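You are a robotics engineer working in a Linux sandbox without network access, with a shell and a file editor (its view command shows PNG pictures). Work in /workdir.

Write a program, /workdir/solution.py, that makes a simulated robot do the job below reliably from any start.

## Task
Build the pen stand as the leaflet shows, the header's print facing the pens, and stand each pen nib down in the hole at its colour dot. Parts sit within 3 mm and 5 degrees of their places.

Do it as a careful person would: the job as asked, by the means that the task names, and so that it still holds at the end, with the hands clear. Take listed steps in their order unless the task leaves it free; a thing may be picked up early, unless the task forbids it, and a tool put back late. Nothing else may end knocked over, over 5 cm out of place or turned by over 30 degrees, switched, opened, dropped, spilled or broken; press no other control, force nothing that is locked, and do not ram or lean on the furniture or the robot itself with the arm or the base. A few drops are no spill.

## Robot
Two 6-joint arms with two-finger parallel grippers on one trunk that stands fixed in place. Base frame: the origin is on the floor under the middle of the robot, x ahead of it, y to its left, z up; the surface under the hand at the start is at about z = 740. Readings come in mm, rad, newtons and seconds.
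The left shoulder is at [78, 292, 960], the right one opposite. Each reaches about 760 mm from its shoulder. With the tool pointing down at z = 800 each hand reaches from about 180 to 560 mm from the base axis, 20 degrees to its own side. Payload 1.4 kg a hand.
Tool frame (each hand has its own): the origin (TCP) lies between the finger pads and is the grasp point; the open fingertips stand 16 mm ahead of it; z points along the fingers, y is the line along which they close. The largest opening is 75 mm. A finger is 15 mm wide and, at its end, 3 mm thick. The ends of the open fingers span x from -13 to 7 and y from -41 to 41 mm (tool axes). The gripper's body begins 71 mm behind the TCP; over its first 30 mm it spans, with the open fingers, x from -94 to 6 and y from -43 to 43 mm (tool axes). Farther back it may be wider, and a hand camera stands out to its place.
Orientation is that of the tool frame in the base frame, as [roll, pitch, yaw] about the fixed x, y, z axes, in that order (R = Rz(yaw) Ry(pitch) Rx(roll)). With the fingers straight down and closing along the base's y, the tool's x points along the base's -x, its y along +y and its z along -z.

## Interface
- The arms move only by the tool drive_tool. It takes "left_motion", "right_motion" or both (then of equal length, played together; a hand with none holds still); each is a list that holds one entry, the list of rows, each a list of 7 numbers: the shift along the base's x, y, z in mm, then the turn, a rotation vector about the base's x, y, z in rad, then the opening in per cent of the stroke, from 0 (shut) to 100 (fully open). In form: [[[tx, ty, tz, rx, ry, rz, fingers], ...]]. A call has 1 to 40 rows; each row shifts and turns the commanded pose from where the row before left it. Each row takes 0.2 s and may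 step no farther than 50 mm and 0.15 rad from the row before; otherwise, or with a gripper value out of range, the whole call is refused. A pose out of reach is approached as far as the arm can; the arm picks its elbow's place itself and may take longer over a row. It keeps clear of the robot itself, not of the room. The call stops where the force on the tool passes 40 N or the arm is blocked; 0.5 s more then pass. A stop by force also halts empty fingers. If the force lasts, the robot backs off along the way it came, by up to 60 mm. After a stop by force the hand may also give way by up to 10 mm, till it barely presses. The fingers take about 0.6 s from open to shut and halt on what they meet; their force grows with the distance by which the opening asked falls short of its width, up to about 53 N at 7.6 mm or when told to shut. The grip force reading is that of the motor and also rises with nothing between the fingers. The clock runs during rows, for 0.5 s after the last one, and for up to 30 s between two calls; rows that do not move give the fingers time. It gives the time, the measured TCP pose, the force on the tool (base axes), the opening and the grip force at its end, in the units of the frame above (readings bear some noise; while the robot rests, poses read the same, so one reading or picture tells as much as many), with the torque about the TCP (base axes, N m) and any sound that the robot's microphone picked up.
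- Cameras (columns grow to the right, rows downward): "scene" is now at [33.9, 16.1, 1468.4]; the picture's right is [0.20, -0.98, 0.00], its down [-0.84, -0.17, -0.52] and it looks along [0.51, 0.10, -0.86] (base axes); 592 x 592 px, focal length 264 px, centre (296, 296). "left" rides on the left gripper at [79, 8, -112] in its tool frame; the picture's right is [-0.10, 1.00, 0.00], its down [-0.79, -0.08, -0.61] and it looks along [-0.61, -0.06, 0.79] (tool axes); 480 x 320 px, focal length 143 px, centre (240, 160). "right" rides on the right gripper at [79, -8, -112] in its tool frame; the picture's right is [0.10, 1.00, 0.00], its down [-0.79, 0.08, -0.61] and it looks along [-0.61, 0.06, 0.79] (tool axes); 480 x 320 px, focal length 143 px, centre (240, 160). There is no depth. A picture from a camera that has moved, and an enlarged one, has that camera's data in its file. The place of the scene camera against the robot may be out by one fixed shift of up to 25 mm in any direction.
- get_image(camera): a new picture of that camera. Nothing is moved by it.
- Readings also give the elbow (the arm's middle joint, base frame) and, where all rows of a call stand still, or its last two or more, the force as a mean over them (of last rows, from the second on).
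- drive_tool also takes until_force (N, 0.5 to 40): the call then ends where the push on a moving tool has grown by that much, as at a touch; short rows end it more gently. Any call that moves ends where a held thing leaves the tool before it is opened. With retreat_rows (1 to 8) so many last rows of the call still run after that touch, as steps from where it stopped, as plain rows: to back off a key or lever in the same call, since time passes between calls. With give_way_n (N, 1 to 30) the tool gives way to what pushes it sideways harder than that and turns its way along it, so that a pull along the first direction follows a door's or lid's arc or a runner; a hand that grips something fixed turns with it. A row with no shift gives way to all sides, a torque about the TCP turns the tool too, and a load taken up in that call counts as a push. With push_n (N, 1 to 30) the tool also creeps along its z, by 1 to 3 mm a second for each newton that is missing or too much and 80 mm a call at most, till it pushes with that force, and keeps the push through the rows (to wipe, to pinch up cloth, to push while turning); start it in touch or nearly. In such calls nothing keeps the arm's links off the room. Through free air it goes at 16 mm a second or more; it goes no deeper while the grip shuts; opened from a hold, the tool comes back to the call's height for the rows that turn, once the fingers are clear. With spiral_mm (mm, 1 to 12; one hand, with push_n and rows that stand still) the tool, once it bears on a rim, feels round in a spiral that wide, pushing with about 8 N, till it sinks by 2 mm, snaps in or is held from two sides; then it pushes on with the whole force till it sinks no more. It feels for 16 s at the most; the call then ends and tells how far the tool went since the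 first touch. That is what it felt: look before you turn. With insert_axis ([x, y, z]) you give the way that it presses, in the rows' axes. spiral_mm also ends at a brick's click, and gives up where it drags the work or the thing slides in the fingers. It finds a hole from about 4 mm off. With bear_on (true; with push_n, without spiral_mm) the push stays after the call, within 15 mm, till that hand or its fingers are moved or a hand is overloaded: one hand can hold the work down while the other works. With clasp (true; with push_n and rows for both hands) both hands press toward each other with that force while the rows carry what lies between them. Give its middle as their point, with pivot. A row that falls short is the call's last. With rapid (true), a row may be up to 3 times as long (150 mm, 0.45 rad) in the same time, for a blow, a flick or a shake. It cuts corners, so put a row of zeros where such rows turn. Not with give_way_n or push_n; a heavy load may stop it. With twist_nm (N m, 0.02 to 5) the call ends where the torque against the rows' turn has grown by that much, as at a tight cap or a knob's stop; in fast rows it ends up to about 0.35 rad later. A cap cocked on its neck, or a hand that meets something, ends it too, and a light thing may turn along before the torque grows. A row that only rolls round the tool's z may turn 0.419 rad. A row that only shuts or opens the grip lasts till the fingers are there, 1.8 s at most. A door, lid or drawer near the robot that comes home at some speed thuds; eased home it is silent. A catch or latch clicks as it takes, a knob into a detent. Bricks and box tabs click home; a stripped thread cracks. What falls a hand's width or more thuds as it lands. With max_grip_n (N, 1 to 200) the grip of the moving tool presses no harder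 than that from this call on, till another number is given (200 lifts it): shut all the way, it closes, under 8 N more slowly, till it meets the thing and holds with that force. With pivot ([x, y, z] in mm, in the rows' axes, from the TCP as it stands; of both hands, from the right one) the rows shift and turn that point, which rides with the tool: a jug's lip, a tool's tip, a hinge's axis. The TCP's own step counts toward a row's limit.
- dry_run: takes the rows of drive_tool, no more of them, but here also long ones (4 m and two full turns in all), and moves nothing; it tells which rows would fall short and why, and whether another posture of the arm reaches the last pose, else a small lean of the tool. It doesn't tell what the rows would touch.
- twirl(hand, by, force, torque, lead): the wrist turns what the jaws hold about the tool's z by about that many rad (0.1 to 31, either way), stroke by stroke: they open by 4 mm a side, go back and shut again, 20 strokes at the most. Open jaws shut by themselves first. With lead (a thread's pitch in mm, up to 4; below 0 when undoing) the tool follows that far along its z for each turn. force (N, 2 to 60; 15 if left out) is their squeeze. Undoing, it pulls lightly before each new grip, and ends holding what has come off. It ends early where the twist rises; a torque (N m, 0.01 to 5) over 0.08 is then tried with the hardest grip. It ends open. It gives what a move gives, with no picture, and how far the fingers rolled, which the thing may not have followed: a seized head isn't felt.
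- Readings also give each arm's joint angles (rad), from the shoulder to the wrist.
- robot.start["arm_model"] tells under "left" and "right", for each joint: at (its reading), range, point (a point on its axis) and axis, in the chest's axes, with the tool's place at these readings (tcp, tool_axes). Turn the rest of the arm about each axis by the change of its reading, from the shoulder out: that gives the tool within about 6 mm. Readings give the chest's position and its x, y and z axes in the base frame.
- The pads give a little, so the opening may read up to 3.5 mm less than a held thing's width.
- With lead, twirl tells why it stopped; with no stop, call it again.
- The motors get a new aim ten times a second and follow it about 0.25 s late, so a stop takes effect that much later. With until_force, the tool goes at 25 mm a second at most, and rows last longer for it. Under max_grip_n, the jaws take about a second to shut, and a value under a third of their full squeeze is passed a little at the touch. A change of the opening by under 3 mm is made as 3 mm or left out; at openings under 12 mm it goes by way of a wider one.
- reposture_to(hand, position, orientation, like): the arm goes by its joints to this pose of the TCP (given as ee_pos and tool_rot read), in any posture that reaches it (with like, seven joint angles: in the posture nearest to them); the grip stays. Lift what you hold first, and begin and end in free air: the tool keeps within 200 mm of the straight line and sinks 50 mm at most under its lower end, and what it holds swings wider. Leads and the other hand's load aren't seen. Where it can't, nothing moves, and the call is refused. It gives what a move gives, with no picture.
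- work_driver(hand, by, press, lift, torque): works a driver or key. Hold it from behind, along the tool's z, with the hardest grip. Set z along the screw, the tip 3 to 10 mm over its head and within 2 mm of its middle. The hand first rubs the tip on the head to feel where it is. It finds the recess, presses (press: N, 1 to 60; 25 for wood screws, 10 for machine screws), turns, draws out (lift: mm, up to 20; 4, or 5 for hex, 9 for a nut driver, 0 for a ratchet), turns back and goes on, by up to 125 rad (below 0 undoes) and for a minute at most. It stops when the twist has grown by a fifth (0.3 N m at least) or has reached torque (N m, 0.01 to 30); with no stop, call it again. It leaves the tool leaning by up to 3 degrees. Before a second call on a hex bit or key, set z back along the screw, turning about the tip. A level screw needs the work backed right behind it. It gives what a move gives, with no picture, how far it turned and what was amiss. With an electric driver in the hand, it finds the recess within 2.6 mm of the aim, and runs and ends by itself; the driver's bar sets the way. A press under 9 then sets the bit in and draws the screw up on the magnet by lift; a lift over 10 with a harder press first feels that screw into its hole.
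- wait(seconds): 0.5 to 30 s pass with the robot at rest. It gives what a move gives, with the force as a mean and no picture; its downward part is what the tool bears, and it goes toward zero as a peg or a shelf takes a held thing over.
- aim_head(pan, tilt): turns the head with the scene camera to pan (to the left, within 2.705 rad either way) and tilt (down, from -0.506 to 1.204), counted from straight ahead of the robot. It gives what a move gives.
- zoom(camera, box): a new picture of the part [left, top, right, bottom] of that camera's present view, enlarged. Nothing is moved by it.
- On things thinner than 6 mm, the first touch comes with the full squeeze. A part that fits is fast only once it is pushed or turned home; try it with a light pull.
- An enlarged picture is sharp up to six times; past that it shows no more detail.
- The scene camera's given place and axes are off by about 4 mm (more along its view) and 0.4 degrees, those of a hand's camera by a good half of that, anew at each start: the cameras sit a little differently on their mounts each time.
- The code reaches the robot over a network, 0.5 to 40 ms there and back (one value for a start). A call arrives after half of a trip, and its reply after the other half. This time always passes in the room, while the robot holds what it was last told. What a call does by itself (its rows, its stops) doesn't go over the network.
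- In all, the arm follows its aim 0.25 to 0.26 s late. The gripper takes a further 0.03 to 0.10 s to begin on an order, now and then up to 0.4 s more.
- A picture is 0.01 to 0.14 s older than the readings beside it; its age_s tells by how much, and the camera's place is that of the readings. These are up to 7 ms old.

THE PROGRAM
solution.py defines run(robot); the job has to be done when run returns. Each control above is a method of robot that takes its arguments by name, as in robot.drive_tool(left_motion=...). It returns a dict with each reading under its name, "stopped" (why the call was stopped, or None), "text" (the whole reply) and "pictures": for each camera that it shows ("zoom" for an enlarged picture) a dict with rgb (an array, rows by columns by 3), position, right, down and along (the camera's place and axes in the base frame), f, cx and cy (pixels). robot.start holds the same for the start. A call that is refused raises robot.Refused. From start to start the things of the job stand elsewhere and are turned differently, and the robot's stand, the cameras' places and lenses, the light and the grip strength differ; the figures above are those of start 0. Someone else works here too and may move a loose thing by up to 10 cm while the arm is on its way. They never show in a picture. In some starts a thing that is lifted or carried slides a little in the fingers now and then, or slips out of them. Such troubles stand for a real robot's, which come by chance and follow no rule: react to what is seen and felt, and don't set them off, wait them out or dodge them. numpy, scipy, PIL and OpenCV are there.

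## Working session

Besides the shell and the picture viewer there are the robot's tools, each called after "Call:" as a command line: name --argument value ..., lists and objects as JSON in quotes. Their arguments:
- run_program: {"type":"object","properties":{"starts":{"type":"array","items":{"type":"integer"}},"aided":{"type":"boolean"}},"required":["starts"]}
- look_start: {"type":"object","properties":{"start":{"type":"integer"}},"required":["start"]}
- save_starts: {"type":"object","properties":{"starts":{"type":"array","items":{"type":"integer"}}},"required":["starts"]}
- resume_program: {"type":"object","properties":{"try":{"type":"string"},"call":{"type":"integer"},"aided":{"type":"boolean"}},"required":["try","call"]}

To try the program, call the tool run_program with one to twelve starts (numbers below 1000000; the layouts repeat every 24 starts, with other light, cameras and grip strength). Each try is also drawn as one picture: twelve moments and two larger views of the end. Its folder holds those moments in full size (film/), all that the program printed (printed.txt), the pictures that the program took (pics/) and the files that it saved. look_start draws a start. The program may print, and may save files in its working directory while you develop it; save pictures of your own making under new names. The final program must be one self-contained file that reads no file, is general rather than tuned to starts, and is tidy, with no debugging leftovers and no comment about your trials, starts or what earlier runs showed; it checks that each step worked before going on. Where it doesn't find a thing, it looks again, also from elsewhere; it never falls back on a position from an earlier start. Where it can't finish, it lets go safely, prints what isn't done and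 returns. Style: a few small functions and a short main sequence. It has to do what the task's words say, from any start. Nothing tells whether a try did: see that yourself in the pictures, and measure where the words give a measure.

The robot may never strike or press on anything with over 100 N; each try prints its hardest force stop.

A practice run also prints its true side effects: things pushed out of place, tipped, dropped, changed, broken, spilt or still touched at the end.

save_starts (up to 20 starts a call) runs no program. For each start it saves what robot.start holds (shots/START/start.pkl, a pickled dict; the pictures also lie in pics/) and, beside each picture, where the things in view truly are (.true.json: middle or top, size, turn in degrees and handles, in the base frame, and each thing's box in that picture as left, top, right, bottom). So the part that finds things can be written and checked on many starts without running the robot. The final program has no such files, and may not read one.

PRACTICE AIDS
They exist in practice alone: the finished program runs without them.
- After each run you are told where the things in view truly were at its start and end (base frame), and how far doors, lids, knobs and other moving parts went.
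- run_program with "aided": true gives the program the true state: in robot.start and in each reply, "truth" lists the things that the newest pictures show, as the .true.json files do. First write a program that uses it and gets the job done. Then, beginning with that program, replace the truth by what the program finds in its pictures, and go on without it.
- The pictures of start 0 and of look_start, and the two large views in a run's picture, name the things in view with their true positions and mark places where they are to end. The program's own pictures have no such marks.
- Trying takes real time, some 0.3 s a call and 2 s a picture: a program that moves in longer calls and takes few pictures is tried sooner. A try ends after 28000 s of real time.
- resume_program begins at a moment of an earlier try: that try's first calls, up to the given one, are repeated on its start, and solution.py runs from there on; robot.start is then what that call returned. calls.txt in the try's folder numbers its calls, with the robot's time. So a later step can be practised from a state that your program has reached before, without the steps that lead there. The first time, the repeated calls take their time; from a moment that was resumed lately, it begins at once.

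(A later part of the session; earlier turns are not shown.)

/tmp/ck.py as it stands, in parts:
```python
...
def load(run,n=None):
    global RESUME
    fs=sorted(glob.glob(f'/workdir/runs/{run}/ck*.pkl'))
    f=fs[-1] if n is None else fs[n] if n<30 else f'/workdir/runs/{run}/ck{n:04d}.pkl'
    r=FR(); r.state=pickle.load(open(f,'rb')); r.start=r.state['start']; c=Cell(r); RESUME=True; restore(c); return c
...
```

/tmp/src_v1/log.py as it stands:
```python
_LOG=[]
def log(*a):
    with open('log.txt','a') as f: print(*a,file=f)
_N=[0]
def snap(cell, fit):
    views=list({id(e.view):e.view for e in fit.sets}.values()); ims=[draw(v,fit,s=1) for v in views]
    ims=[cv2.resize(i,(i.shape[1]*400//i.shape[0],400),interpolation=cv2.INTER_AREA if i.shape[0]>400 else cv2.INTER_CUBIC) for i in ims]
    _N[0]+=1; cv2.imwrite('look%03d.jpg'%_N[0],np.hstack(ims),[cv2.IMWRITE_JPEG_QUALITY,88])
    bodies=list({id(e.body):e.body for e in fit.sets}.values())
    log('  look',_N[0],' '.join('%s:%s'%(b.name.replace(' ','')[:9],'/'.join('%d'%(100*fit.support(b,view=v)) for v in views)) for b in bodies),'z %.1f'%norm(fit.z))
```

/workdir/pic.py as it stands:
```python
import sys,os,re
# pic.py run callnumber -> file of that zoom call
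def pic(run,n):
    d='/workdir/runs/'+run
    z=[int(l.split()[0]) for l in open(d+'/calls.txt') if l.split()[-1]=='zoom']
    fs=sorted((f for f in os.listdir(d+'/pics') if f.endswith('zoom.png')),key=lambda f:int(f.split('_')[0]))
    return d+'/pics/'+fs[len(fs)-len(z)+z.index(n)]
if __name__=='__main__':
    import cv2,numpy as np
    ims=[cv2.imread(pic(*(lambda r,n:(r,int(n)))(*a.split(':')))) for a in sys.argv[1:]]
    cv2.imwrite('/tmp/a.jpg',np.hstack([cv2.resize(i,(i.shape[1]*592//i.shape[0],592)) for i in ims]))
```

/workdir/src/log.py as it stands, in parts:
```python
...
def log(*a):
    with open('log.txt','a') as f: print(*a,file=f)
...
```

View /tmp/a.jpg

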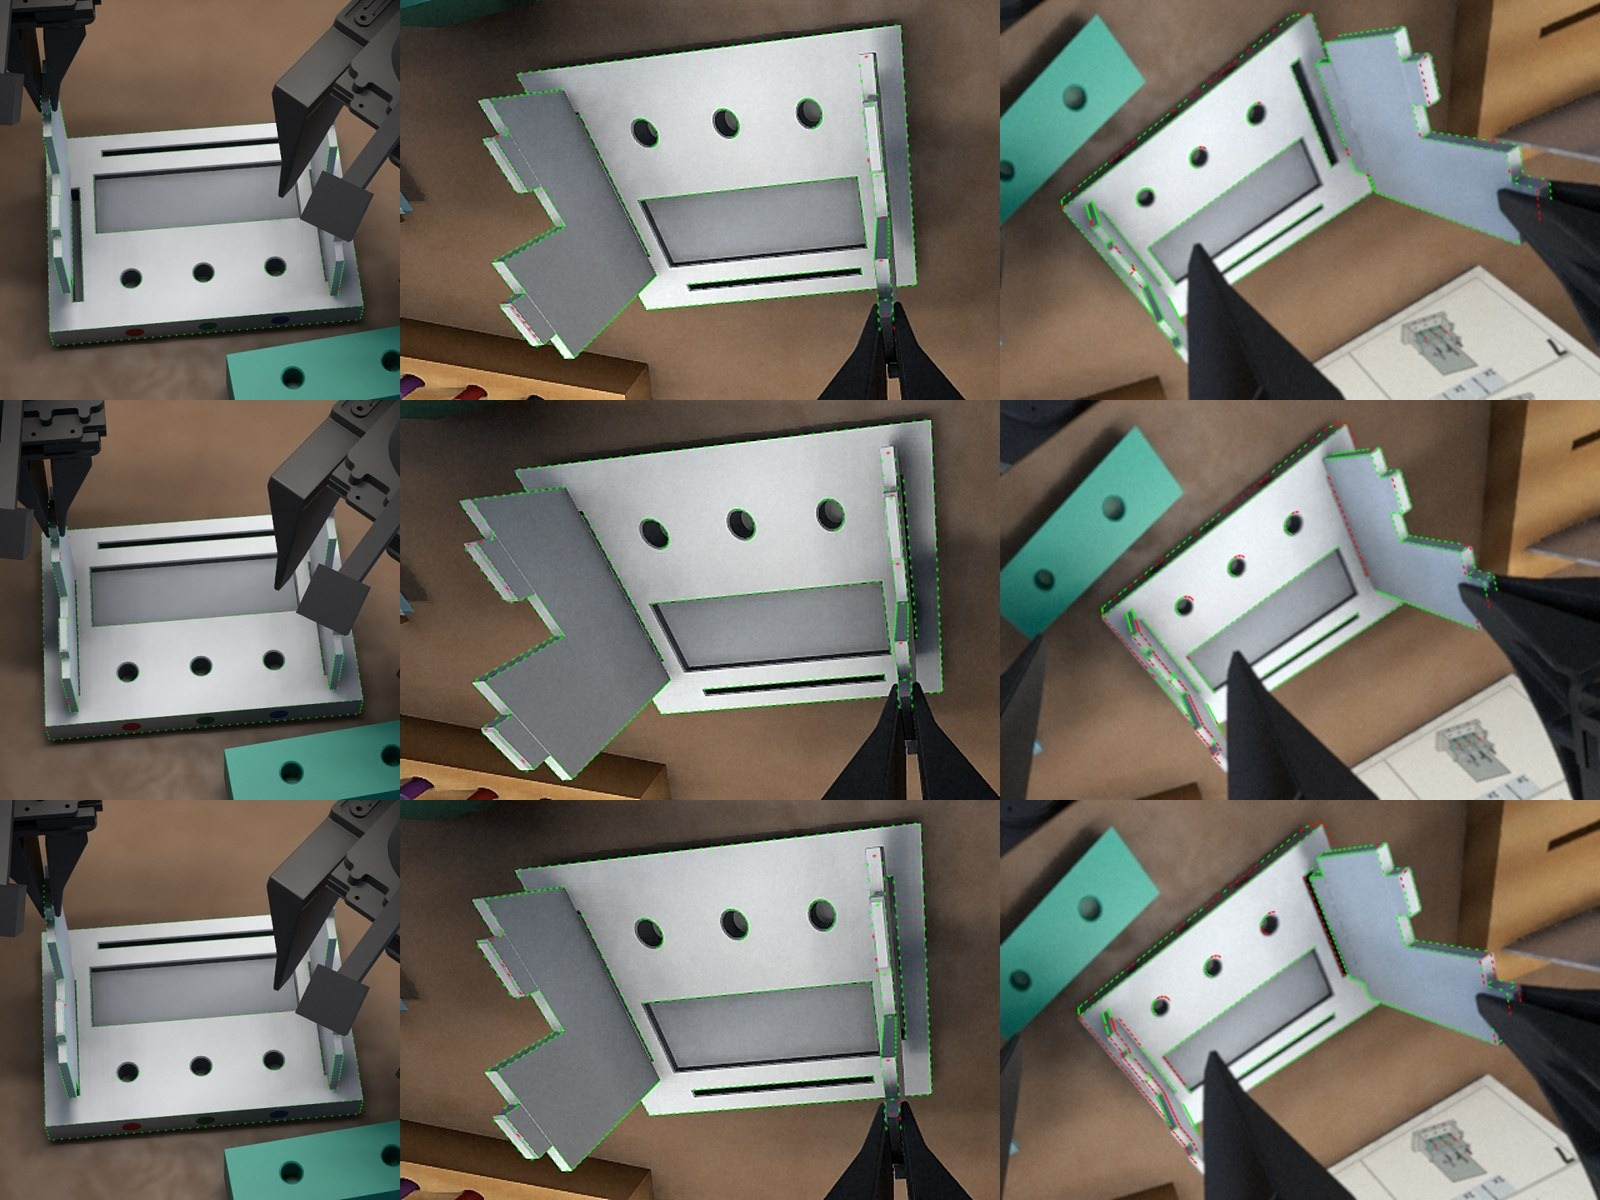

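```bash
cd /workdir; python3 - <<'E'
import json
from pic import pic
z=[(int(l.split()[0]),l.split()[1]) for l in open('runs/017_start25/calls.txt') if l.split()[-1]=='zoom']
ns=[n for n,t in z]
for n,t in z:
    if 100<n<235 and n-1 in ns and n-2 in ns:
        j=json.load(open(pic('017_start25',n)[:-4]+'.json')); print(n,t,j['position'],j['along'])
E
```

```text
104 167.9 [267.0, -41.4, 1027.2] [0.446, -0.1689, -0.879]
109 173.4 [267.0, -41.3, 1027.2] [0.4462, -0.1686, -0.8789]
115 180.9 [267.0, -41.1, 1027.2] [0.4464, -0.1684, -0.8789]
120 187.4 [267.0, -41.0, 1027.1] [0.4466, -0.1682, -0.8788]
124 191.2 [267.0, -40.9, 1027.1] [0.4467, -0.1681, -0.8788]
129 196.3 [267.1, -40.7, 1027.1] [0.447, -0.1681, -0.8786]
135 203.8 [267.1, -40.6, 1027.1] [0.4471, -0.168, -0.8785]
141 211.2 [267.1, -40.6, 1027.1] [0.4472, -0.1679, -0.8785]
146 217.6 [267.1, -40.5, 1027.0] [0.4473, -0.1679, -0.8785]
150 221.5 [267.1, -40.5, 1027.0] [0.4473, -0.1679, -0.8785]
154 224.2 [267.1, -40.4, 1027.0] [0.4473, -0.1679, -0.8785]
160 231.7 [267.1, -40.4, 1027.0] [0.4473, -0.1678, -0.8785]
166 239.1 [267.2, -40.3, 1026.9] [0.4474, -0.1678, -0.8785]
172 246.4 [267.2, -40.3, 1026.9] [0.4473, -0.1678, -0.8785]
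177 252.8 [267.2, -40.2, 1026.9] [0.4473, -0.1678, -0.8785]
181 256.7 [267.2, -40.2, 1026.9] [0.4473, -0.1678, -0.8785]
189 274.5 [116.3, 415.2, 1128.3] [0.4112, 0.4358, -0.8006]
195 289.7 [262.5, -41.7, 1028.0] [0.4476, -0.1626, -0.8793]
201 298.0 [262.1, -40.7, 1028.0] [0.4474, -0.1625, -0.8795]
207 305.5 [262.1, -40.6, 1028.0] [0.4476, -0.1622, -0.8794]
213 312.8 [262.1, -40.5, 1028.0] [0.4477, -0.1619, -0.8794]
219 320.2 [262.1, -40.4, 1028.0] [0.4478, -0.1618, -0.8794]
224 326.6 [262.2, -40.3, 1027.9] [0.4478, -0.1617, -0.8794]
230 333.3 [262.2, -40.3, 1027.9] [0.4479, -0.1616, -0.8794]
```

```bash
cd /workdir; awk '/^PICK/{n++} n==3||n==5||n==8' runs/017_start28/log.txt | cut -c1-130 | sed 's/rightside/R/; s/leftsidep/L/; s/stepblock/B/; s/frontplat/F/; s/backplate/K/' | grep -v route; python3 - <<'E'
import glob,collections
c=collections.Counter()
for f in glob.glob('/workdir/runs/017_*/log.txt'):
    for l in open(f): c[l.split()[0]]+=1
print(c)
E
```

```text
PICK step block left 0.38 [ -20.      0.     32.   -177.27    0.     31.26] (66, 92)
  look 31 B:89/84 z 1.8
    settle left [ 0.19  0.01 -1.05  0.2  -0.1  -0.09] 1.1 [0. 0. 0. 0. 0. 0.]
  look 32 B:83/80 z 0.9
    settle left [ 0.29 -0.62 -0.2   0.15 -0.05 -0.14] 0.7 [0. 0. 0. 0. 0. 0.]
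   at grasp [ 0.29 -0.62 -0.2   0.15 -0.05 -0.14]
   width step block 41.8
    settle left [ 3.02 -2.97  2.21  0.76  0.31 -0.28] 5.0 [0. 0. 0. 0. 0. 0.]
    settle left [ 0.77 -0.35  0.88  0.35  0.3  -0.11] 1.3 [ 0.04 -0.2  -0.13 -0.12  0.17  0.01]
  look 33 B:86/89 z 1.2
   in hand [-0.09  0.14 -0.06  0.08 -0.27 -0.11] 41.8
   watch 4 [np.float64(0.442), np.float64(0.519), np.float64(0.526)] False
  look 34 base:92/75/95 R:85/33/91 L:89/0/88 B:87/80/90 z 4.7
   part off 120.0 [ 5.5  -3.63 -2.56 -0.46 -4.22 -0.15] in hand [ 0.47  0.32  1.31 -0.35 -4.35  0.02]
    settle left [ 3.31 -3.48  4.95  0.7   0.35 -0.22] 7.6 [0. 0. 0. 0. 0. 0.]
    settle left [ 1.28 -0.57  2.17  0.44  0.18 -0.1 ] 3.0 [-0.01 -0.18 -0.39  0.14  0.08 -0.03]
    settle left [ 0.43 -0.65  1.78  0.16  0.33 -0.1 ] 2.3 [ 0.03 -0.45 -0.21 -0.04  0.15  0.01]
  look 35 base:95/91/95 R:89/50/84 L:91/67/90 B:88/77/86 z 3.4
   part off 10 [-2.47  0.53  1.11 -0.28  0.54  0.34] in hand [ 0.52  0.3   1.07 -0.14 -4.52 -0.06]
    settle left [ 0.11 -0.83  0.34  0.18  0.14 -0.01] 1.1 [-0.03 -0.65 -0.07 -0.15  0.05 -0.07]
    settle left [-1.41  0.41 -2.37  0.01 -0.04 -0.  ] 2.8 [-0.07 -0.7  -0.02 -0.28  0.04 -0.08]
    settle left [-0.5  -0.37 -0.56 -0.07 -0.04  0.11] 0.9 [-0.08 -0.67  0.28 -0.59  0.06 -0.1 ]
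  look 36 base:95/91/96 R:84/52/85 L:87/69/89 B:89/76/81 z 2.2
   part off 10 [ 0.53 -0.39  0.49  0.07 -0.13 -0.19] in hand [ 0.45  0.26  0.97 -0.09 -4.64 -0.06]
    settle left [ 0.5   0.7   0.56  0.04 -0.01 -0.02] 1.0 [-0.12 -0.57  0.18 -0.54  0.05 -0.09]
    settle left [-0.73 -0.21 -0.04  0.07 -0.12  0.09] 0.9 [-0.07 -0.67  0.28 -0.56  0.07 -0.04]
    settle left [ 1.36  0.19 -0.3  -0.08  0.04 -0.02] 1.5 [-0.09 -0.67  0.31 -0.58  0.15 -0.02]
  look 37 base:95/91/95 R:84/46/86 L:87/73/90 B:86/72/83 z 2.0
   part off 10 [-1.3  -0.06  0.19  0.08  0.1   0.09] in hand [ 0.39  0.26  0.95 -0.11 -4.66 -0.07]
    settle left [ 0.9  -0.58  2.19  0.13  0.05 -0.06] 2.5 [-0.02 -0.57  0.12 -0.48  0.11  0.04]
    settle left [-0.05  0.22 -0.55  0.01  0.22 -0.06] 0.9 [-0.02 -0.68  0.01 -0.34  0.14  0.02]
    settle left [-1.88  0.35 -0.69 -0.08 -0.07 -0.01] 2.1 [-0.04 -0.75  0.22 -0.55  0.04 -0.02]
  look 38 base:95/91/95 R:84/50/79 L:90/50/92 B:88/73/84 z 2.0
   part off 10 [ 1.48  0.51  1.2   0.08 -0.12  0.02] in hand [ 0.42  0.28  0.94 -0.05 -4.75 -0.1 ]
    lower (0, 0, 0) [ 0.15 -0.   -0.94 -0.02 -0.23 -0.  ] 0.9
  look 39 base:95/86/95 R:83/38/81 L:90/55/88 B:81/78/75 z 1.9
   part off 0 [-0.39  0.19  0.3  -0.08 -0.17  0.18] in hand [ 0.35  0.3   0.97  0.04 -4.67 -0.15]
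  look 40 base:96/87/95 R:83/90/84 L:86/69/90 B:84/87/86 z 2.5
SEATED step block [-0.2   0.33 -0.01 -0.12 -0.04  0.08]
CHECKPOINT 197 t 320.7
STROKE rack left [-12. -74.  34.   0. 180.   0.] 8 8 [452.97 312.78 740.     0.     0.   -51.29]
  look 41 rack:94/83 header:89/77 z 1.8
    settle left [-0.2  -1.23 -0.45  0.19  0.02  0.04] 1.4 [0. 0. 0. 0. 0. 0.]
  look 42 rack:90/73 header:61/61 z 1.5
    settle left [-0.21 -1.65  0.27  0.41  0.02 -0.04] 1.8 [0. 0. 0. 0. 0. 0.]
    settle left [-0.29 -0.51 -0.76  0.    0.01  0.19] 1.0 [-0.04 -0.04  0.03 -0.19  0.09 -0.06]
    settle left [-0.11  1.36 -1.25 -0.11  0.18 -0.16] 1.9 [-0.09  0.05 -0.02 -0.25  0.09 -0.01]
    settle left [ 0.25 -0.52  0.64  0.12 -0.1   0.02] 0.9 [-0.09  0.02  0.22 -0.44 -0.03 -0.1 ]
    lower (0, 0, 0) [ 0.09 -0.68  0.52  0.13 -0.1  -0.15] -0.5
   at grasp [ 0.08 -0.68  2.02  0.13 -0.1  -0.15]
   width rack 21.8
  look 43 rack:84/71 header:88/79 z 0.6
   slid [ 0.83  0.74 -0.02  0.12  0.03 -0.65]
  look 44 rack:92/73 header:74/84 z 1.1
PICK front plate right 0.35 [  12.59   -0.     12.66 -178.46    0.     23.49] (96, 96)
  look 55 platerest:60/57 F:90/93 K:90/92 z 2.8
    settle right [ 0.86  1.14  1.12 -0.14 -0.02  0.23] 1.8 [0. 0. 0. 0. 0. 0.]
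  look 56 platerest:48/57 F:87/92 K:91/92 z 2.2
    settle right [ 0.78 -0.3   0.37  0.03 -0.05  0.02] 0.9 [0. 0. 0. 0. 0. 0.]
   at grasp [ 0.78 -0.3   0.37  0.03 -0.05  0.02]
   width front plate 45.1
    settle right [ 1.07  1.17  2.58 -0.29  0.01  0.  ] 3.1 [0. 0. 0. 0. 0. 0.]
  look 57 F:90/93 z 0.7
   in hand [-1.21  0.04 -0.29 -0.09  0.13 -0.05] 45.1
   watch 9 [np.float64(0.164), np.float64(0.171), np.float64(0.171)] True
  look 58 base:94/93/90 R:86/0/89 L:83/88/57 B:57/43/87 header:71/43/87 F:92/82/91 z 3.8
   part off 28.0 [ -1.33 -13.05  -1.32  -0.19   0.23   0.4 ] in hand [-1.18  0.29 -0.18 -0.06 -0.06 -0.17]
    settle right [ 2.82  2.31  4.76 -0.42  0.47  0.11] 6.7 [0. 0. 0. 0. 0. 0.]
    settle right [ 1.28  1.05  0.9  -0.16  0.06  0.05] 2.0 [-0.04 -0.07 -0.52  0.24 -0.05 -0.03]
    settle right [ 1.06  0.53  1.07 -0.12  0.18  0.22] 1.8 [-0.02  0.06 -0.9   0.41 -0.01 -0.02]
  look 59 base:94/92/91 R:83/0/80 L:88/77/30 B:55/30/86 header:76/49/85 F:91/84/92 z 1.6
   part off 14 [ 1.56  0.02  1.48 -0.18 -0.31 -0.37] in hand [-1.2   0.16 -0.3  -0.08 -0.01 -0.07]
    settle right [-0.48 -0.97 -0.26  0.12 -0.1  -0.38] 1.5 [-0.01  0.02 -0.99  0.42 -0.04 -0.11]
    settle right [-0.54 -1.35 -1.36 -0.01  0.08  0.01] 2.1 [-0.    0.   -0.91  0.44 -0.04  0.09]
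    settle right [-0.6   0.14 -0.95  0.15 -0.1   0.18] 1.3 [ 0.03 -0.27 -0.23 -0.02 -0.07  0.12]
  look 60 base:94/92/90 R:82/0/84 L:87/75/35 B:55/30/86 header:75/50/85 F:92/84/92 z 1.1
   part off 14 [ 0.05  0.48  1.12  0.02  0.12 -0.32] in hand [-1.2   0.13 -0.34 -0.14  0.   -0.08]
    settle right [-0.82 -0.68 -0.38  0.01 -0.01 -0.09] 1.2 [ 0.01 -0.14 -0.33  0.06 -0.08 -0.02]
    settle right [-0.02 -0.7  -0.5   0.18  0.04  0.13] 1.1 [ 0.01 -0.3   0.05 -0.14 -0.09  0.02]
    settle right [ 1.91  0.93  2.62 -0.11  0.28  0.14] 3.8 [ 0.02 -0.31  0.12 -0.15 -0.17 -0.05]
  look 61 base:94/92/90 R:82/0/78 L:89/75/18 B:57/50/85 header:75/47/83 F:92/86/93 z 0.9
   part off 14 [ 1.47 -0.89 -3.23 -0.21 -0.34 -0.04] in hand [-1.2   0.11 -0.43 -0.19  0.06 -0.08]
    settle right [ 0.98  1.37  1.94 -0.12  0.05 -0.29] 2.9 [ 0.01 -0.32 -0.25  0.07 -0.25 -0.1 ]
    settle right [-1.02 -1.14 -2.91  0.09 -0.19  0.09] 3.6 [-0.03 -0.15 -0.81  0.42 -0.23  0.03]
    settle right [-0.64 -0.64 -0.93 -0.01 -0.07  0.15] 1.5 [ 0.03 -0.17 -0.41  0.12 -0.18  0.02]
  look 62 base:94/91/90 R:84/0/86 L:87/73/60 B:55/30/85 header:76/50/88 F:91/86/91 z 0.8
   part off 14 [-0.14  0.89  0.98  0.05  0.08 -0.21] in hand [-1.18  0.15 -0.35 -0.14  0.03 -0.08]
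    lower (0, 0, 0) [ 0.73 -0.73  0.37  0.03  0.03 -0.08] -0.5
  look 63 base:94/92/87 R:78/0/81 L:87/78/69 B:63/40/85 header:72/52/80 F:91/88/91 z 1.2
   part off 0 [ 0.07 -0.58  1.1  -0.   -0.06  0.01] in hand [-1.16  0.1  -0.41 -0.18  0.04 -0.06]
  look 64 base:95/91/90 R:84/0/86 L:91/75/88 B:60/59/84 header:80/50/91 F:93/88/89 z 1.9
SEATED front plate [ 0.17 -0.69 -0.07  0.04  0.14  0.06]
CHECKPOINT 321 t 494.8
PICK pen right 0.28 [  0.     0.   132.   154.77  41.47 -56.33] (61, 61)
  look 83 penblock:93/84 pen:85/70 pen:74/80 pen:84/74 pen:53/74 z 2.8
    settle right [ 1.48 -0.34  1.63 -0.01  0.28  0.02] 2.3 [0. 0. 0. 0. 0. 0.]
    settle right [-0.08  0.57  1.37  0.17 -0.01  0.12] 1.5 [ 0.06 -0.07 -0.13  0.16  0.16  0.01]
  look 84 penblock:81/63 pen:65/81 pen:58/78 pen:79/80 pen:72/60 z 2.3
    settle right [-0.25  0.55  1.49  0.21  0.12  0.07] 1.6 [ 0.06 -0.07 -0.13  0.16  0.16  0.01]
    settle right [ 0.79 -0.11  0.37  0.   -0.1  -0.1 ] 0.9 [ 0.13 -0.31  0.13  0.02  0.18 -0.04]
   at grasp [ 0.79 -0.11  0.37  0.   -0.1  -0.1 ]
   width pen 9.6
    settle right [-0.16 -0.43  0.73 -0.01 -0.07 -0.22] 0.9 [ 0.13 -0.31  0.13  0.02  0.18 -0.04]
  look 85 pen:71/81 z 0.7
   in hand [-0.41  0.3   1.08 -0.08  0.66  0.07] 9.6
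   watch 8 [np.float64(0.242), np.float64(0.324), np.float64(0.343)] True
  look 86 base:95/81/0 R:86/83/60 L:89/75/76 B:85/83/38 header:92/89/88 F:94/83/0 K:91/92/
   part off 98.0 [-2.5  -0.79 -2.18 -0.08 -0.17  0.09] in hand [-0.65  0.76  1.82  0.15  0.64 -0.13]
    settle right [ 2.38 -0.16  2.7   0.02  0.25 -0.05] 3.7 [0. 0. 0. 0. 0. 0.]
    settle right [-0.22 -0.69  0.19  0.05  0.2   0.12] 0.6 [ 0.03  0.   -0.4   0.28  0.08 -0.  ]
  look 87 base:95/80/0 R:88/85/66 L:88/75/80 B:83/83/61 header:89/90/92 F:93/83/0 K:91/92/
   part off 84 [ 1.7   0.22  2.68 -0.23 -0.14 -0.25] in hand [-0.69  0.94  1.87  0.21  0.69 -0.18]
    settle right [ 1.85 -0.8   2.35  0.15  0.29  0.1 ] 3.2 [ 0.03  0.   -0.4   0.28  0.08 -0.  ]
    settle right [-0.74 -0.85 -0.99  0.07  0.01  0.15] 1.5 [ 0.09 -0.05 -0.62  0.37  0.13 -0.08]
    settle right [-0.62  0.34 -0.69 -0.18  0.01 -0.07] 1.1 [ 0.13 -0.01 -0.53  0.22  0.12 -0.14]
  look 88 base:95/82/0 R:88/82/66 L:89/77/78 B:83/85/65 header:87/83/92 F:93/82/0 K:92/92/
   part off 84 [-0.09  0.55  1.13 -0.01  0.15  0.08] in hand [-0.75  0.81  1.93  0.18  0.74 -0.16]
    lower (0, 0, 0) [ 1.62 -0.31  0.93  0.07  0.11 -0.1 ] -1.8
    lower (0, 0, 0) [-0.07  0.65  0.25  0.2   0.11  0.12] -0.1
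    lower (0, 0, 0) [-1.86  0.88 -0.71  0.01  0.    0.04] 1.8
  look 89 base:94/84/11 R:85/78/86 L:88/79/83 B:84/78/81 header:86/78/89 F:93/83/85 K:93/9
   part off 0 [-0.14  0.43  3.62  0.23  0.07  0.2 ] in hand [-0.34  0.4   1.31  0.01  0.51 -0.02]
  look 90 base:94/74/27 R:87/78/84 L:87/75/84 B:84/80/86 header:83/83/86 F:93/80/86 K:93/9
SEATED pen [-0.48 -0.21 -2.43  0.65  0.63  0.  ]
CHECKPOINT 465 t 731.8
Counter({'settle': 1528, 'look': 1171, 'part': 606, 'layout': 588, 'no': 567, 'route': 430, 'lower': 272, 'find': 180, 'CHECKPOINT': 125, 'at': 122, 'width': 122, 'PICK': 111, 'in': 104, 'watch': 104, 'SEATED': 99, 'review': 74, 'slid': 39, 'TROUBLE': 23, 'mount': 22, 'bias': 22, 'STROKE': 20, 'survey': 11, 'dots': 8, 'order': 8, 'NOT': 6})
```

```bash
cd /workdir && wc -l src/*.py && cat build.py
```

```text
   205 src/arm.py
   189 src/cell.py
    29 src/dbg.py
    55 src/dev.py
   296 src/job.py
   126 src/kin.py
    39 src/log.py
   231 src/plan.py
   226 src/shapes.py
   213 src/shapes_old.py
    49 src/study.py
   205 src/vis.py
   226 src/vis_old.py
  2089 total
import sys,re
# python3 build.py [final] [extra files]
args=sys.argv[1:]; final='final' in args; extra=[a for a in args if a!='final']
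import os
parts=[f for f in ['kin','shapes','vis','arm','cell','plan','job'] if os.path.exists(f'/workdir/src/{f}.py')]
s=''.join(open(f'/workdir/src/{f}.py').read() for f in parts)
if final: s='\n'.join(l for l in s.split('\n') if '#DBG' not in l)
else: s+='\n'+open('/workdir/src/dbg.py').read()+'\n'+open('/workdir/src/log.py').read()+''.join('\n'+open(f).read() for f in extra)
compile(s,'solution.py','exec'); open('/workdir/solution.py','w').write(s); print(s.count('\n'),'lines')
```

```bash
cd /workdir && cat src/kin.py src/shapes.py
```

```text
import collections
import contextlib
import functools
import itertools
import numpy as np
import cv2
from scipy.linalg import block_diag
from scipy.optimize import linear_sum_assignment
from scipy.spatial import ConvexHull
from scipy.spatial.transform import Rotation as Rot

# ---------------------------------------------------------------- frames

X, Y, Z = np.eye(3)
DOWN = np.diag([-1.0, 1.0, -1.0])
TABLE = 740.0


def rx(a):
    return np.array([[1, 0, 0], [0, np.cos(a), -np.sin(a)], [0, np.sin(a), np.cos(a)]])


def ry(a):
    return np.array([[np.cos(a), 0, np.sin(a)], [0, 1, 0], [-np.sin(a), 0, np.cos(a)]])


def rz(a):
    return np.array([[np.cos(a), -np.sin(a), 0], [np.sin(a), np.cos(a), 0], [0, 0, 1]])


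def expm(v):
    return cv2.Rodrigues(np.array(v, float))[0]


def rotvec(R):
    return Rot.from_matrix(R).as_rotvec()


def pose(p=(0, 0, 0), R=np.eye(3)):
    T = np.eye(4)
    T[:3, :3], T[:3, 3] = R, p
    return T


def flat(x, y, yaw, z=TABLE):
    return pose((x, y, z), rz(yaw))


def yaw_of(T):
    return np.arctan2(T[1, 0], T[0, 0])


def inv(T):
    return pose(-T[:3, :3].T @ T[:3, 3], T[:3, :3].T)


def apply(T, P):
    return np.asarray(P, float) @ T[:3, :3].T + T[:3, 3]


def twist(T):
    return np.r_[T[:3, 3], rotvec(T[:3, :3])]


def blend(A, B, t):
    return pose(A[:3, 3] + t * (B[:3, 3] - A[:3, 3]), expm(t * rotvec(B[:3, :3] @ A[:3, :3].T)) @ A[:3, :3])


def norm(v):
    return np.linalg.norm(v, axis=-1)


def unit(v):
    return np.asarray(v, float) / np.maximum(norm(v), 1e-9)[..., None]


def wrap(a):
    return (a + np.pi) % (2 * np.pi) - np.pi


# ---------------------------------------------------------------- arm kinematics

SIGN = {'left': -1, 'right': 1}
LOW = np.array([-2.583, -1.536, 0.45, -1.536, 0.035, -2.059])
HIGH = np.array([3.019, 2.059, 3.054, 1.536, 3.107, 2.059])


def link_frames(hand, q):
    """The frames of the six links; the last one is the tool's."""
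    s = SIGN[hand]
    T1 = pose((60, -300 * s, 960), rz(s * q[0]))
    T2 = T1 @ pose((20, 0, 0), ry(q[1]))
    T3 = T2 @ pose((0, 0, 264), ry(q[2]))
    T4 = T3 @ pose((-60, 0, 245), ry(q[3]))
    T5 = T4 @ pose((0, 0, 74), rx(s * (q[4] - np.pi / 2)))
    return np.stack([T1, T2, T3, T4, T5, T5 @ pose(R=rz(s * q[5])) @ pose((44, 0, 166.3))])


def fk(hand, q):
    return link_frames(hand, q)[-1]


def ik(hand, T):
    """Joint angles for one tool pose or an array of them; far outside the ranges where there are none."""
    s, fore = SIGN[hand], np.hypot(60, 245)
    x, z = T[..., :3, 0], T[..., :3, 2]
    w = T[..., :3, 3] - 44 * x - 166.3 * z - (60, -300 * s, 960)
    yaw = np.arctan2(w[..., 1], w[..., 0])
    c, n = np.cos(yaw), np.sin(yaw)
    xr, xt, zr, zt = (v[..., 0] * a + v[..., 1] * b for v in (x, z) for a, b in ((c, n), (-n, c)))
    pitch, side = np.arctan2(zr, z[..., 2]) % (2 * np.pi), np.arcsin(np.clip(-zt, -1, 1))
    sp, cp = np.sin(pitch), np.cos(pitch)
    roll = np.arctan2(xt * np.cos(side) + (xr * sp + x[..., 2] * cp) * np.sin(side), xr * cp - x[..., 2] * sp)
    r, h = np.hypot(w[..., 0], w[..., 1]) - 20 - 74 * sp, w[..., 2] - 74 * cp
    bend = (r * r + h * h - 264 ** 2 - fore ** 2) / (2 * 264 * fore)
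    e = np.arccos(np.clip(bend, -1, 1))
    q2 = np.arctan2(r, h) - np.arctan2(fore * np.sin(e), 264 + fore * np.cos(e))
    q3 = e + np.arctan2(60, 245) - np.maximum(bend - 1, 0)
    return np.stack([s * yaw, q2, q3, pitch - q2 - q3, np.pi / 2 + s * side, s * roll], -1)


def slack(q):
    """How far the joints are from the ends of their ranges."""
    return np.minimum(q - LOW, HIGH - q).min(-1)




# ---------------------------------------------------------------- shapes

def directions(vectors):
    """Eight unit vectors that hold each of the given directions once at least."""
    vectors = unit(vectors)
    first = ~np.tril(np.abs(vectors @ vectors.T) > 0.999, -1).any(1)
    return np.resize(vectors[first], (8, 3))


class Solid:
    """The convex hull of up to sixteen points."""

    def __init__(self, points):
        points = np.array(points, float)
        hull = ConvexHull(points)
        self.corners, self.faces = np.resize(points, (16, 3)), np.unique(hull.equations.round(5), axis=0)
        self.spots = points[hull.simplices].mean(1)
        self.centre = (points.min(0) + points.max(0)) / 2
        self.radius = norm(points - self.centre).max()
        normals = self.faces[:, :3]
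        on = np.abs(points @ normals.T + self.faces[:, 3]) < 0.01
        i, j = np.nonzero(np.triu(on.astype(int) @ on.T > 1, 1))
        self.axes = np.vstack([directions(normals), directions(points[i] - points[j])])


def box(xs, ys, zs):
    return Solid([(x, y, z) for x in xs for y in ys for z in zs])


def rod(x, y, r, zs):
    return Solid([(x + r * np.cos(a), y + r * np.sin(a), z) for a in np.arange(8) * np.pi / 4 for z in zs])


def rect(x, y, w, h, z):
    return [(x + i * w / 2, y + j * h / 2, z) for i, j in ((-1, -1), (1, -1), (1, 1), (-1, 1))]


class Shape:
    """The solids that a thing fills, and sample points on its edges.

    A sample holds its place, the edge's direction, the normals of the two faces that meet there,
    the direction to the brighter side if that is known, and a radius if it is the outline of a rod.
    """

    def __init__(self, *solids):
        self.samples = np.zeros((0, 16))
        self.fill(*solids)

    def fill(self, *solids):
        self.solids = solids
        self.corners, self.axes = np.stack([s.corners for s in solids]), np.stack([s.axes for s in solids])
        return self

    def at(self, T):
        """The corners and axes of the solids in a pose."""
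        return np.concatenate([apply(T, self.corners), self.axes @ T[:3, :3].T], 1)

    def edge(self, a, b, n1, n2, bright=(0, 0, 0), radius=0, step=5):
        a, b = np.array(a, float), np.array(b, float)
        n = max(1, round(norm(b - a) / step))
        rows = [[*(a + (i + 0.5) / n * (b - a)), *unit(b - a), *n1, *n2, *bright, radius] for i in range(n)]
        self.samples = np.vstack([self.samples, rows])
        return self

    def prism(self, loop, normal, depth, bright=0, step=5):
        """A flat outline, anticlockwise about its normal, drawn out by depth against that normal."""
        top = np.array(loop, float)
        ahead, down = np.roll(top, -1, 0), -depth * normal
        outs = unit(np.cross(ahead - top, normal))
        for a, b, out, before in zip(top, ahead, outs, np.roll(outs, 1, 0)):
            self.edge(a, b, normal, out, -out * bright, step=step)
            self.edge(a + down, b + down, -normal, out, step=step)
            self.edge(a, a + down, out, before, step=step)
        return self

    def opening(self, loop, bright=1, step=5):
        """The chamfered rim of an opening in a top face. It shows sharply only from the side that hides its wall."""
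        loop = np.array(loop, float)
        for a, b in zip(loop, np.roll(loop, -1, 0)):
            out = unit(np.cross(b - a, Z))
            self.edge(a, b, unit(out + 0.2 * Z), unit(out + 0.2 * Z), out * bright, step=step)
        return self

    def bore(self, x, y, z, r, bright=1):
        return self.opening([(x + r * np.cos(a), y + r * np.sin(a), z) for a in np.arange(16) * np.pi / 8], bright)


def gap(A, B, far=40.0):
    """A close lower bound, up to far, on the distance between two sets of placed solids."""
    a, b = A[:, :16], B[:, :16]
    i, j = np.nonzero(np.maximum(a.min(1)[:, None] - b.max(1), b.min(1) - a.max(1)[:, None]).max(2) < far)
    if not len(i):
        return far
    across = np.cross(A[i, 24:, None], B[j, None, 24:]).reshape(len(i), -1, 3)
    axes = unit(np.concatenate([A[i, 16:24], B[j, 16:24], across + 1e-7], 1)).transpose(0, 2, 1)
    a, b = a[i] @ axes, b[j] @ axes
    return min(far, np.maximum(a.min(1) - b.max(1), b.min(1) - a.max(1)).max(1).min())


FRONT_HOLES, BACK_HOLES, SPARE_HOLES = (-46, 0, 46), (-30, 30), (-84, -42, 0, 42, 84)


def slab(w, d, h, bright=0):
    return Shape(box((-w / 2, w / 2), (-d / 2, d / 2), (0, h))).prism(rect(0, 0, w, d, h), Z, h, bright)


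def base_shape():
    s = slab(196, 140, 22, bright=1)
    for opening in ((-80, -10, 7.6, 82.6), (80, -10, 7.6, 82.6), (0, 56, 122.6, 5.6), (0, 18, 134.6, 44.6)):
        s.opening(rect(*opening, 22))
    for x in FRONT_HOLES:
        s.bore(x, -38, 22, 7.1)
    return s.fill(box((-98, 98), (-70, 70), (0, 14)), box((-98, 98), (-70, -3.5), (14, 22)), box((-98, 98), (39.5, 70), (14, 22)),
                  box((-98, -66.5), (-4, 40), (14, 22)), box((66.5, 98), (-4, 40), (14, 22)))


def panel_shape():
    outline = [(-40, 0), (40, 0), (40, 15), (54, 15), (54, 107), (39, 107), (39, 117), (17, 117), (17, 107), (2, 107),
               (2, 65), (-17, 65), (-17, 75), (-39, 75), (-39, 65), (-52, 65), (-52, 15), (-40, 15)]
    fields = (((-40, 40), (0, 15)), ((-52, 54), (15, 65)), ((2, 54), (65, 107)), ((17, 39), (107, 117)), ((-39, -17), (65, 75)))
    return Shape(*(box((-2.5, 2.5), *f) for f in fields)).prism([(2.5, y, z) for y, z in outline], X, 5, step=4)


def header_shape():
    outline = [(-60, 0), (60, 0), (60, 15), (75, 15), (75, 240), (-75, 240), (-75, 15), (-60, 15)]
    s = Shape(box((-60, 60), (-1.5, 1.5), (0, 15)), box((-75, 75), (-1.5, 1.5), (15, 240)))
    return s.prism([(x, -1.5, z) for x, z in outline], -Y, 3).edge((-75, -1.5, 185), (75, -1.5, 185), -Y, -Y, -Z)


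def block_shape():
    s = slab(132, 42, 46)
    for x in BACK_HOLES:
        s.bore(x, 0, 46, 7.1)
    return s


def plate_shape(holes):
    s = slab(184, 46, 6)
    for x in (-80, 80):
        s.opening(rect(x, 0, 5.6, 22.6, 5), bright=0, step=3)
    for x in holes:
        s.bore(x, 0, 5, 6.1, bright=0)
    return s


def pen_shape():
    s = Shape(rod(0, 0, 5.5, (0, 148)))
    for (low, high, r), side in itertools.product(((22, 48, 5.4), (48, 118, 5), (118, 145, 5.5)), (-1, 1)):
        s.edge((0, 0, low), (0, 0, high), Z, Z, radius=r * side, step=4 if r == 5 else 2)
    for z, r, facing in ((48, 5.2, None), (118, 5.5, None), (145.5, 5.4, Z)):
        ring = [r * rz(a)[0] + z * Z for a in np.arange(13) * np.pi / 6]
        for a, b in zip(ring, ring[1:]):
            out = unit(np.cross(Z, b - a))
            s.edge(a, b, out, out if facing is None else facing)
    return s


def rest_shape():
    s = Shape(box((-66, -54), (-75, 75), (0, 14)), box((54, 66), (-75, 75), (0, 14)), box((-54, 54), (-8, 8), (0, 7)))
    return s.prism(rect(-60, 0, 12, 150, 14), Z, 14, 1).prism(rect(60, 0, 12, 150, 14), Z, 14, 1)


def leaflet_shape():
    sheet = np.array([(-214, 60, 0), (214, 60, 0), (214, 218, 268), (-214, 218, 268)], float)
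    normal = unit(np.cross(X, sheet[3] - sheet[0]))
    return Shape(Solid([*sheet, *(sheet[2:] * (1, 1, 0))])).prism(sheet, normal, 1, bright=1, step=12)


def finger_shape(side):
    def part(*outline):
        return Solid([(x, side * y, z) for x, z, thick in outline for y in (0, thick)])
    s = Shape(part((-5, 16, 2.5), (6, 16, 2.5), (7, -8, 6), (-27, -8, 6)), part((7, -8, 6), (-27, -8, 6), (7, -60, 26), (-70, -60, 26)),
              part((-50, -36, 17), (-95, -60, 27), (-95, -72, 27), (7, -72, 27), (7, -60, 27)))
    for line in (((7.1, 20.9, -48), (6.8, 7.8, -16)), ((6.2, 5.7, -4), (6.1, 2.7, 13)),
                 ((-43.6, 1.7, -30), (-21.9, 0.3, -6)), ((-17.3, 0, 0), (-5.5, 0, 12))):
        s.edge(*np.multiply(line, (1, side, 1)), X, -Z, step=2.5)
    return s


def palm_shape(side):
    lens = Solid(apply(pose((88, 8 * side, -119), ry(-0.657)), box((-12, 12), (-12, 12), (-12, 10)).corners[:8]))
    return Shape(box((-95, 6), (-45, 45), (-92, -63)), rod(-44, 0, 33, (-196, -92)), box((-95, -70), (-16, 16), (-112, -92)),
                 box((-15, 80), (4 * side - 7, 4 * side + 7), (-128, -117)), lens)


LINKS = (Shape(box((-45, 55), (-48, 48), (-65, 35))), Shape(box((-38, 38), (-40, 40), (70, 295))),
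         Shape(box((-95, -25), (-36, 36), (20, 275)), box((-60, 35), (-36, 36), (-35, 60))),
         Shape(Solid(apply(pose((0, 0, 74), ry(np.pi / 2)), rod(0, 0, 32, (-103, -30)).corners)),
               Solid([(x, y, z) for y in (-34, 34) for x, z in ((32, -25), (-25, -32), (-60, 10), (-60, 74), (0, 74), (32, 25))])))


def spread(shift, turn):
    """A pose's covariance, from its deviations in mm and degrees."""
    return np.diag(np.r_[np.broadcast_to(shift, 3), np.radians(np.broadcast_to(turn, 3))] ** 2 + 1e-12)


class Body:
    """A frame, fixed to its parent or to the room, with the covariance of its pose and perhaps a shape."""

    def __init__(self, local, shape=None, parent=None, name='', doubt=spread(0, 0)):
        self.local, self.shape, self.parent, self.name, self.doubt = local, shape, parent, name, doubt

    @property
    def T(self):
        return self.local if self.parent is None else self.parent.T @ self.local

    def chain(self):
        return [self] + (self.parent.chain() if self.parent else [])

    def attach(self, parent):
        self.local, self.parent = inv(parent.T) @ self.T if parent else self.T, parent

    def loosen(self, shift, turn):
        self.doubt = self.doubt + spread(shift, turn)

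    def root(self):
        return np.linalg.cholesky(self.doubt)

    def learn(self, z, cov):
        self.doubt = self.root() @ cov @ self.root().T + spread(0.05, 0.02)


def solids_of(bodies):
    return np.concatenate([b.shape.at(b.T) for b in bodies])
```

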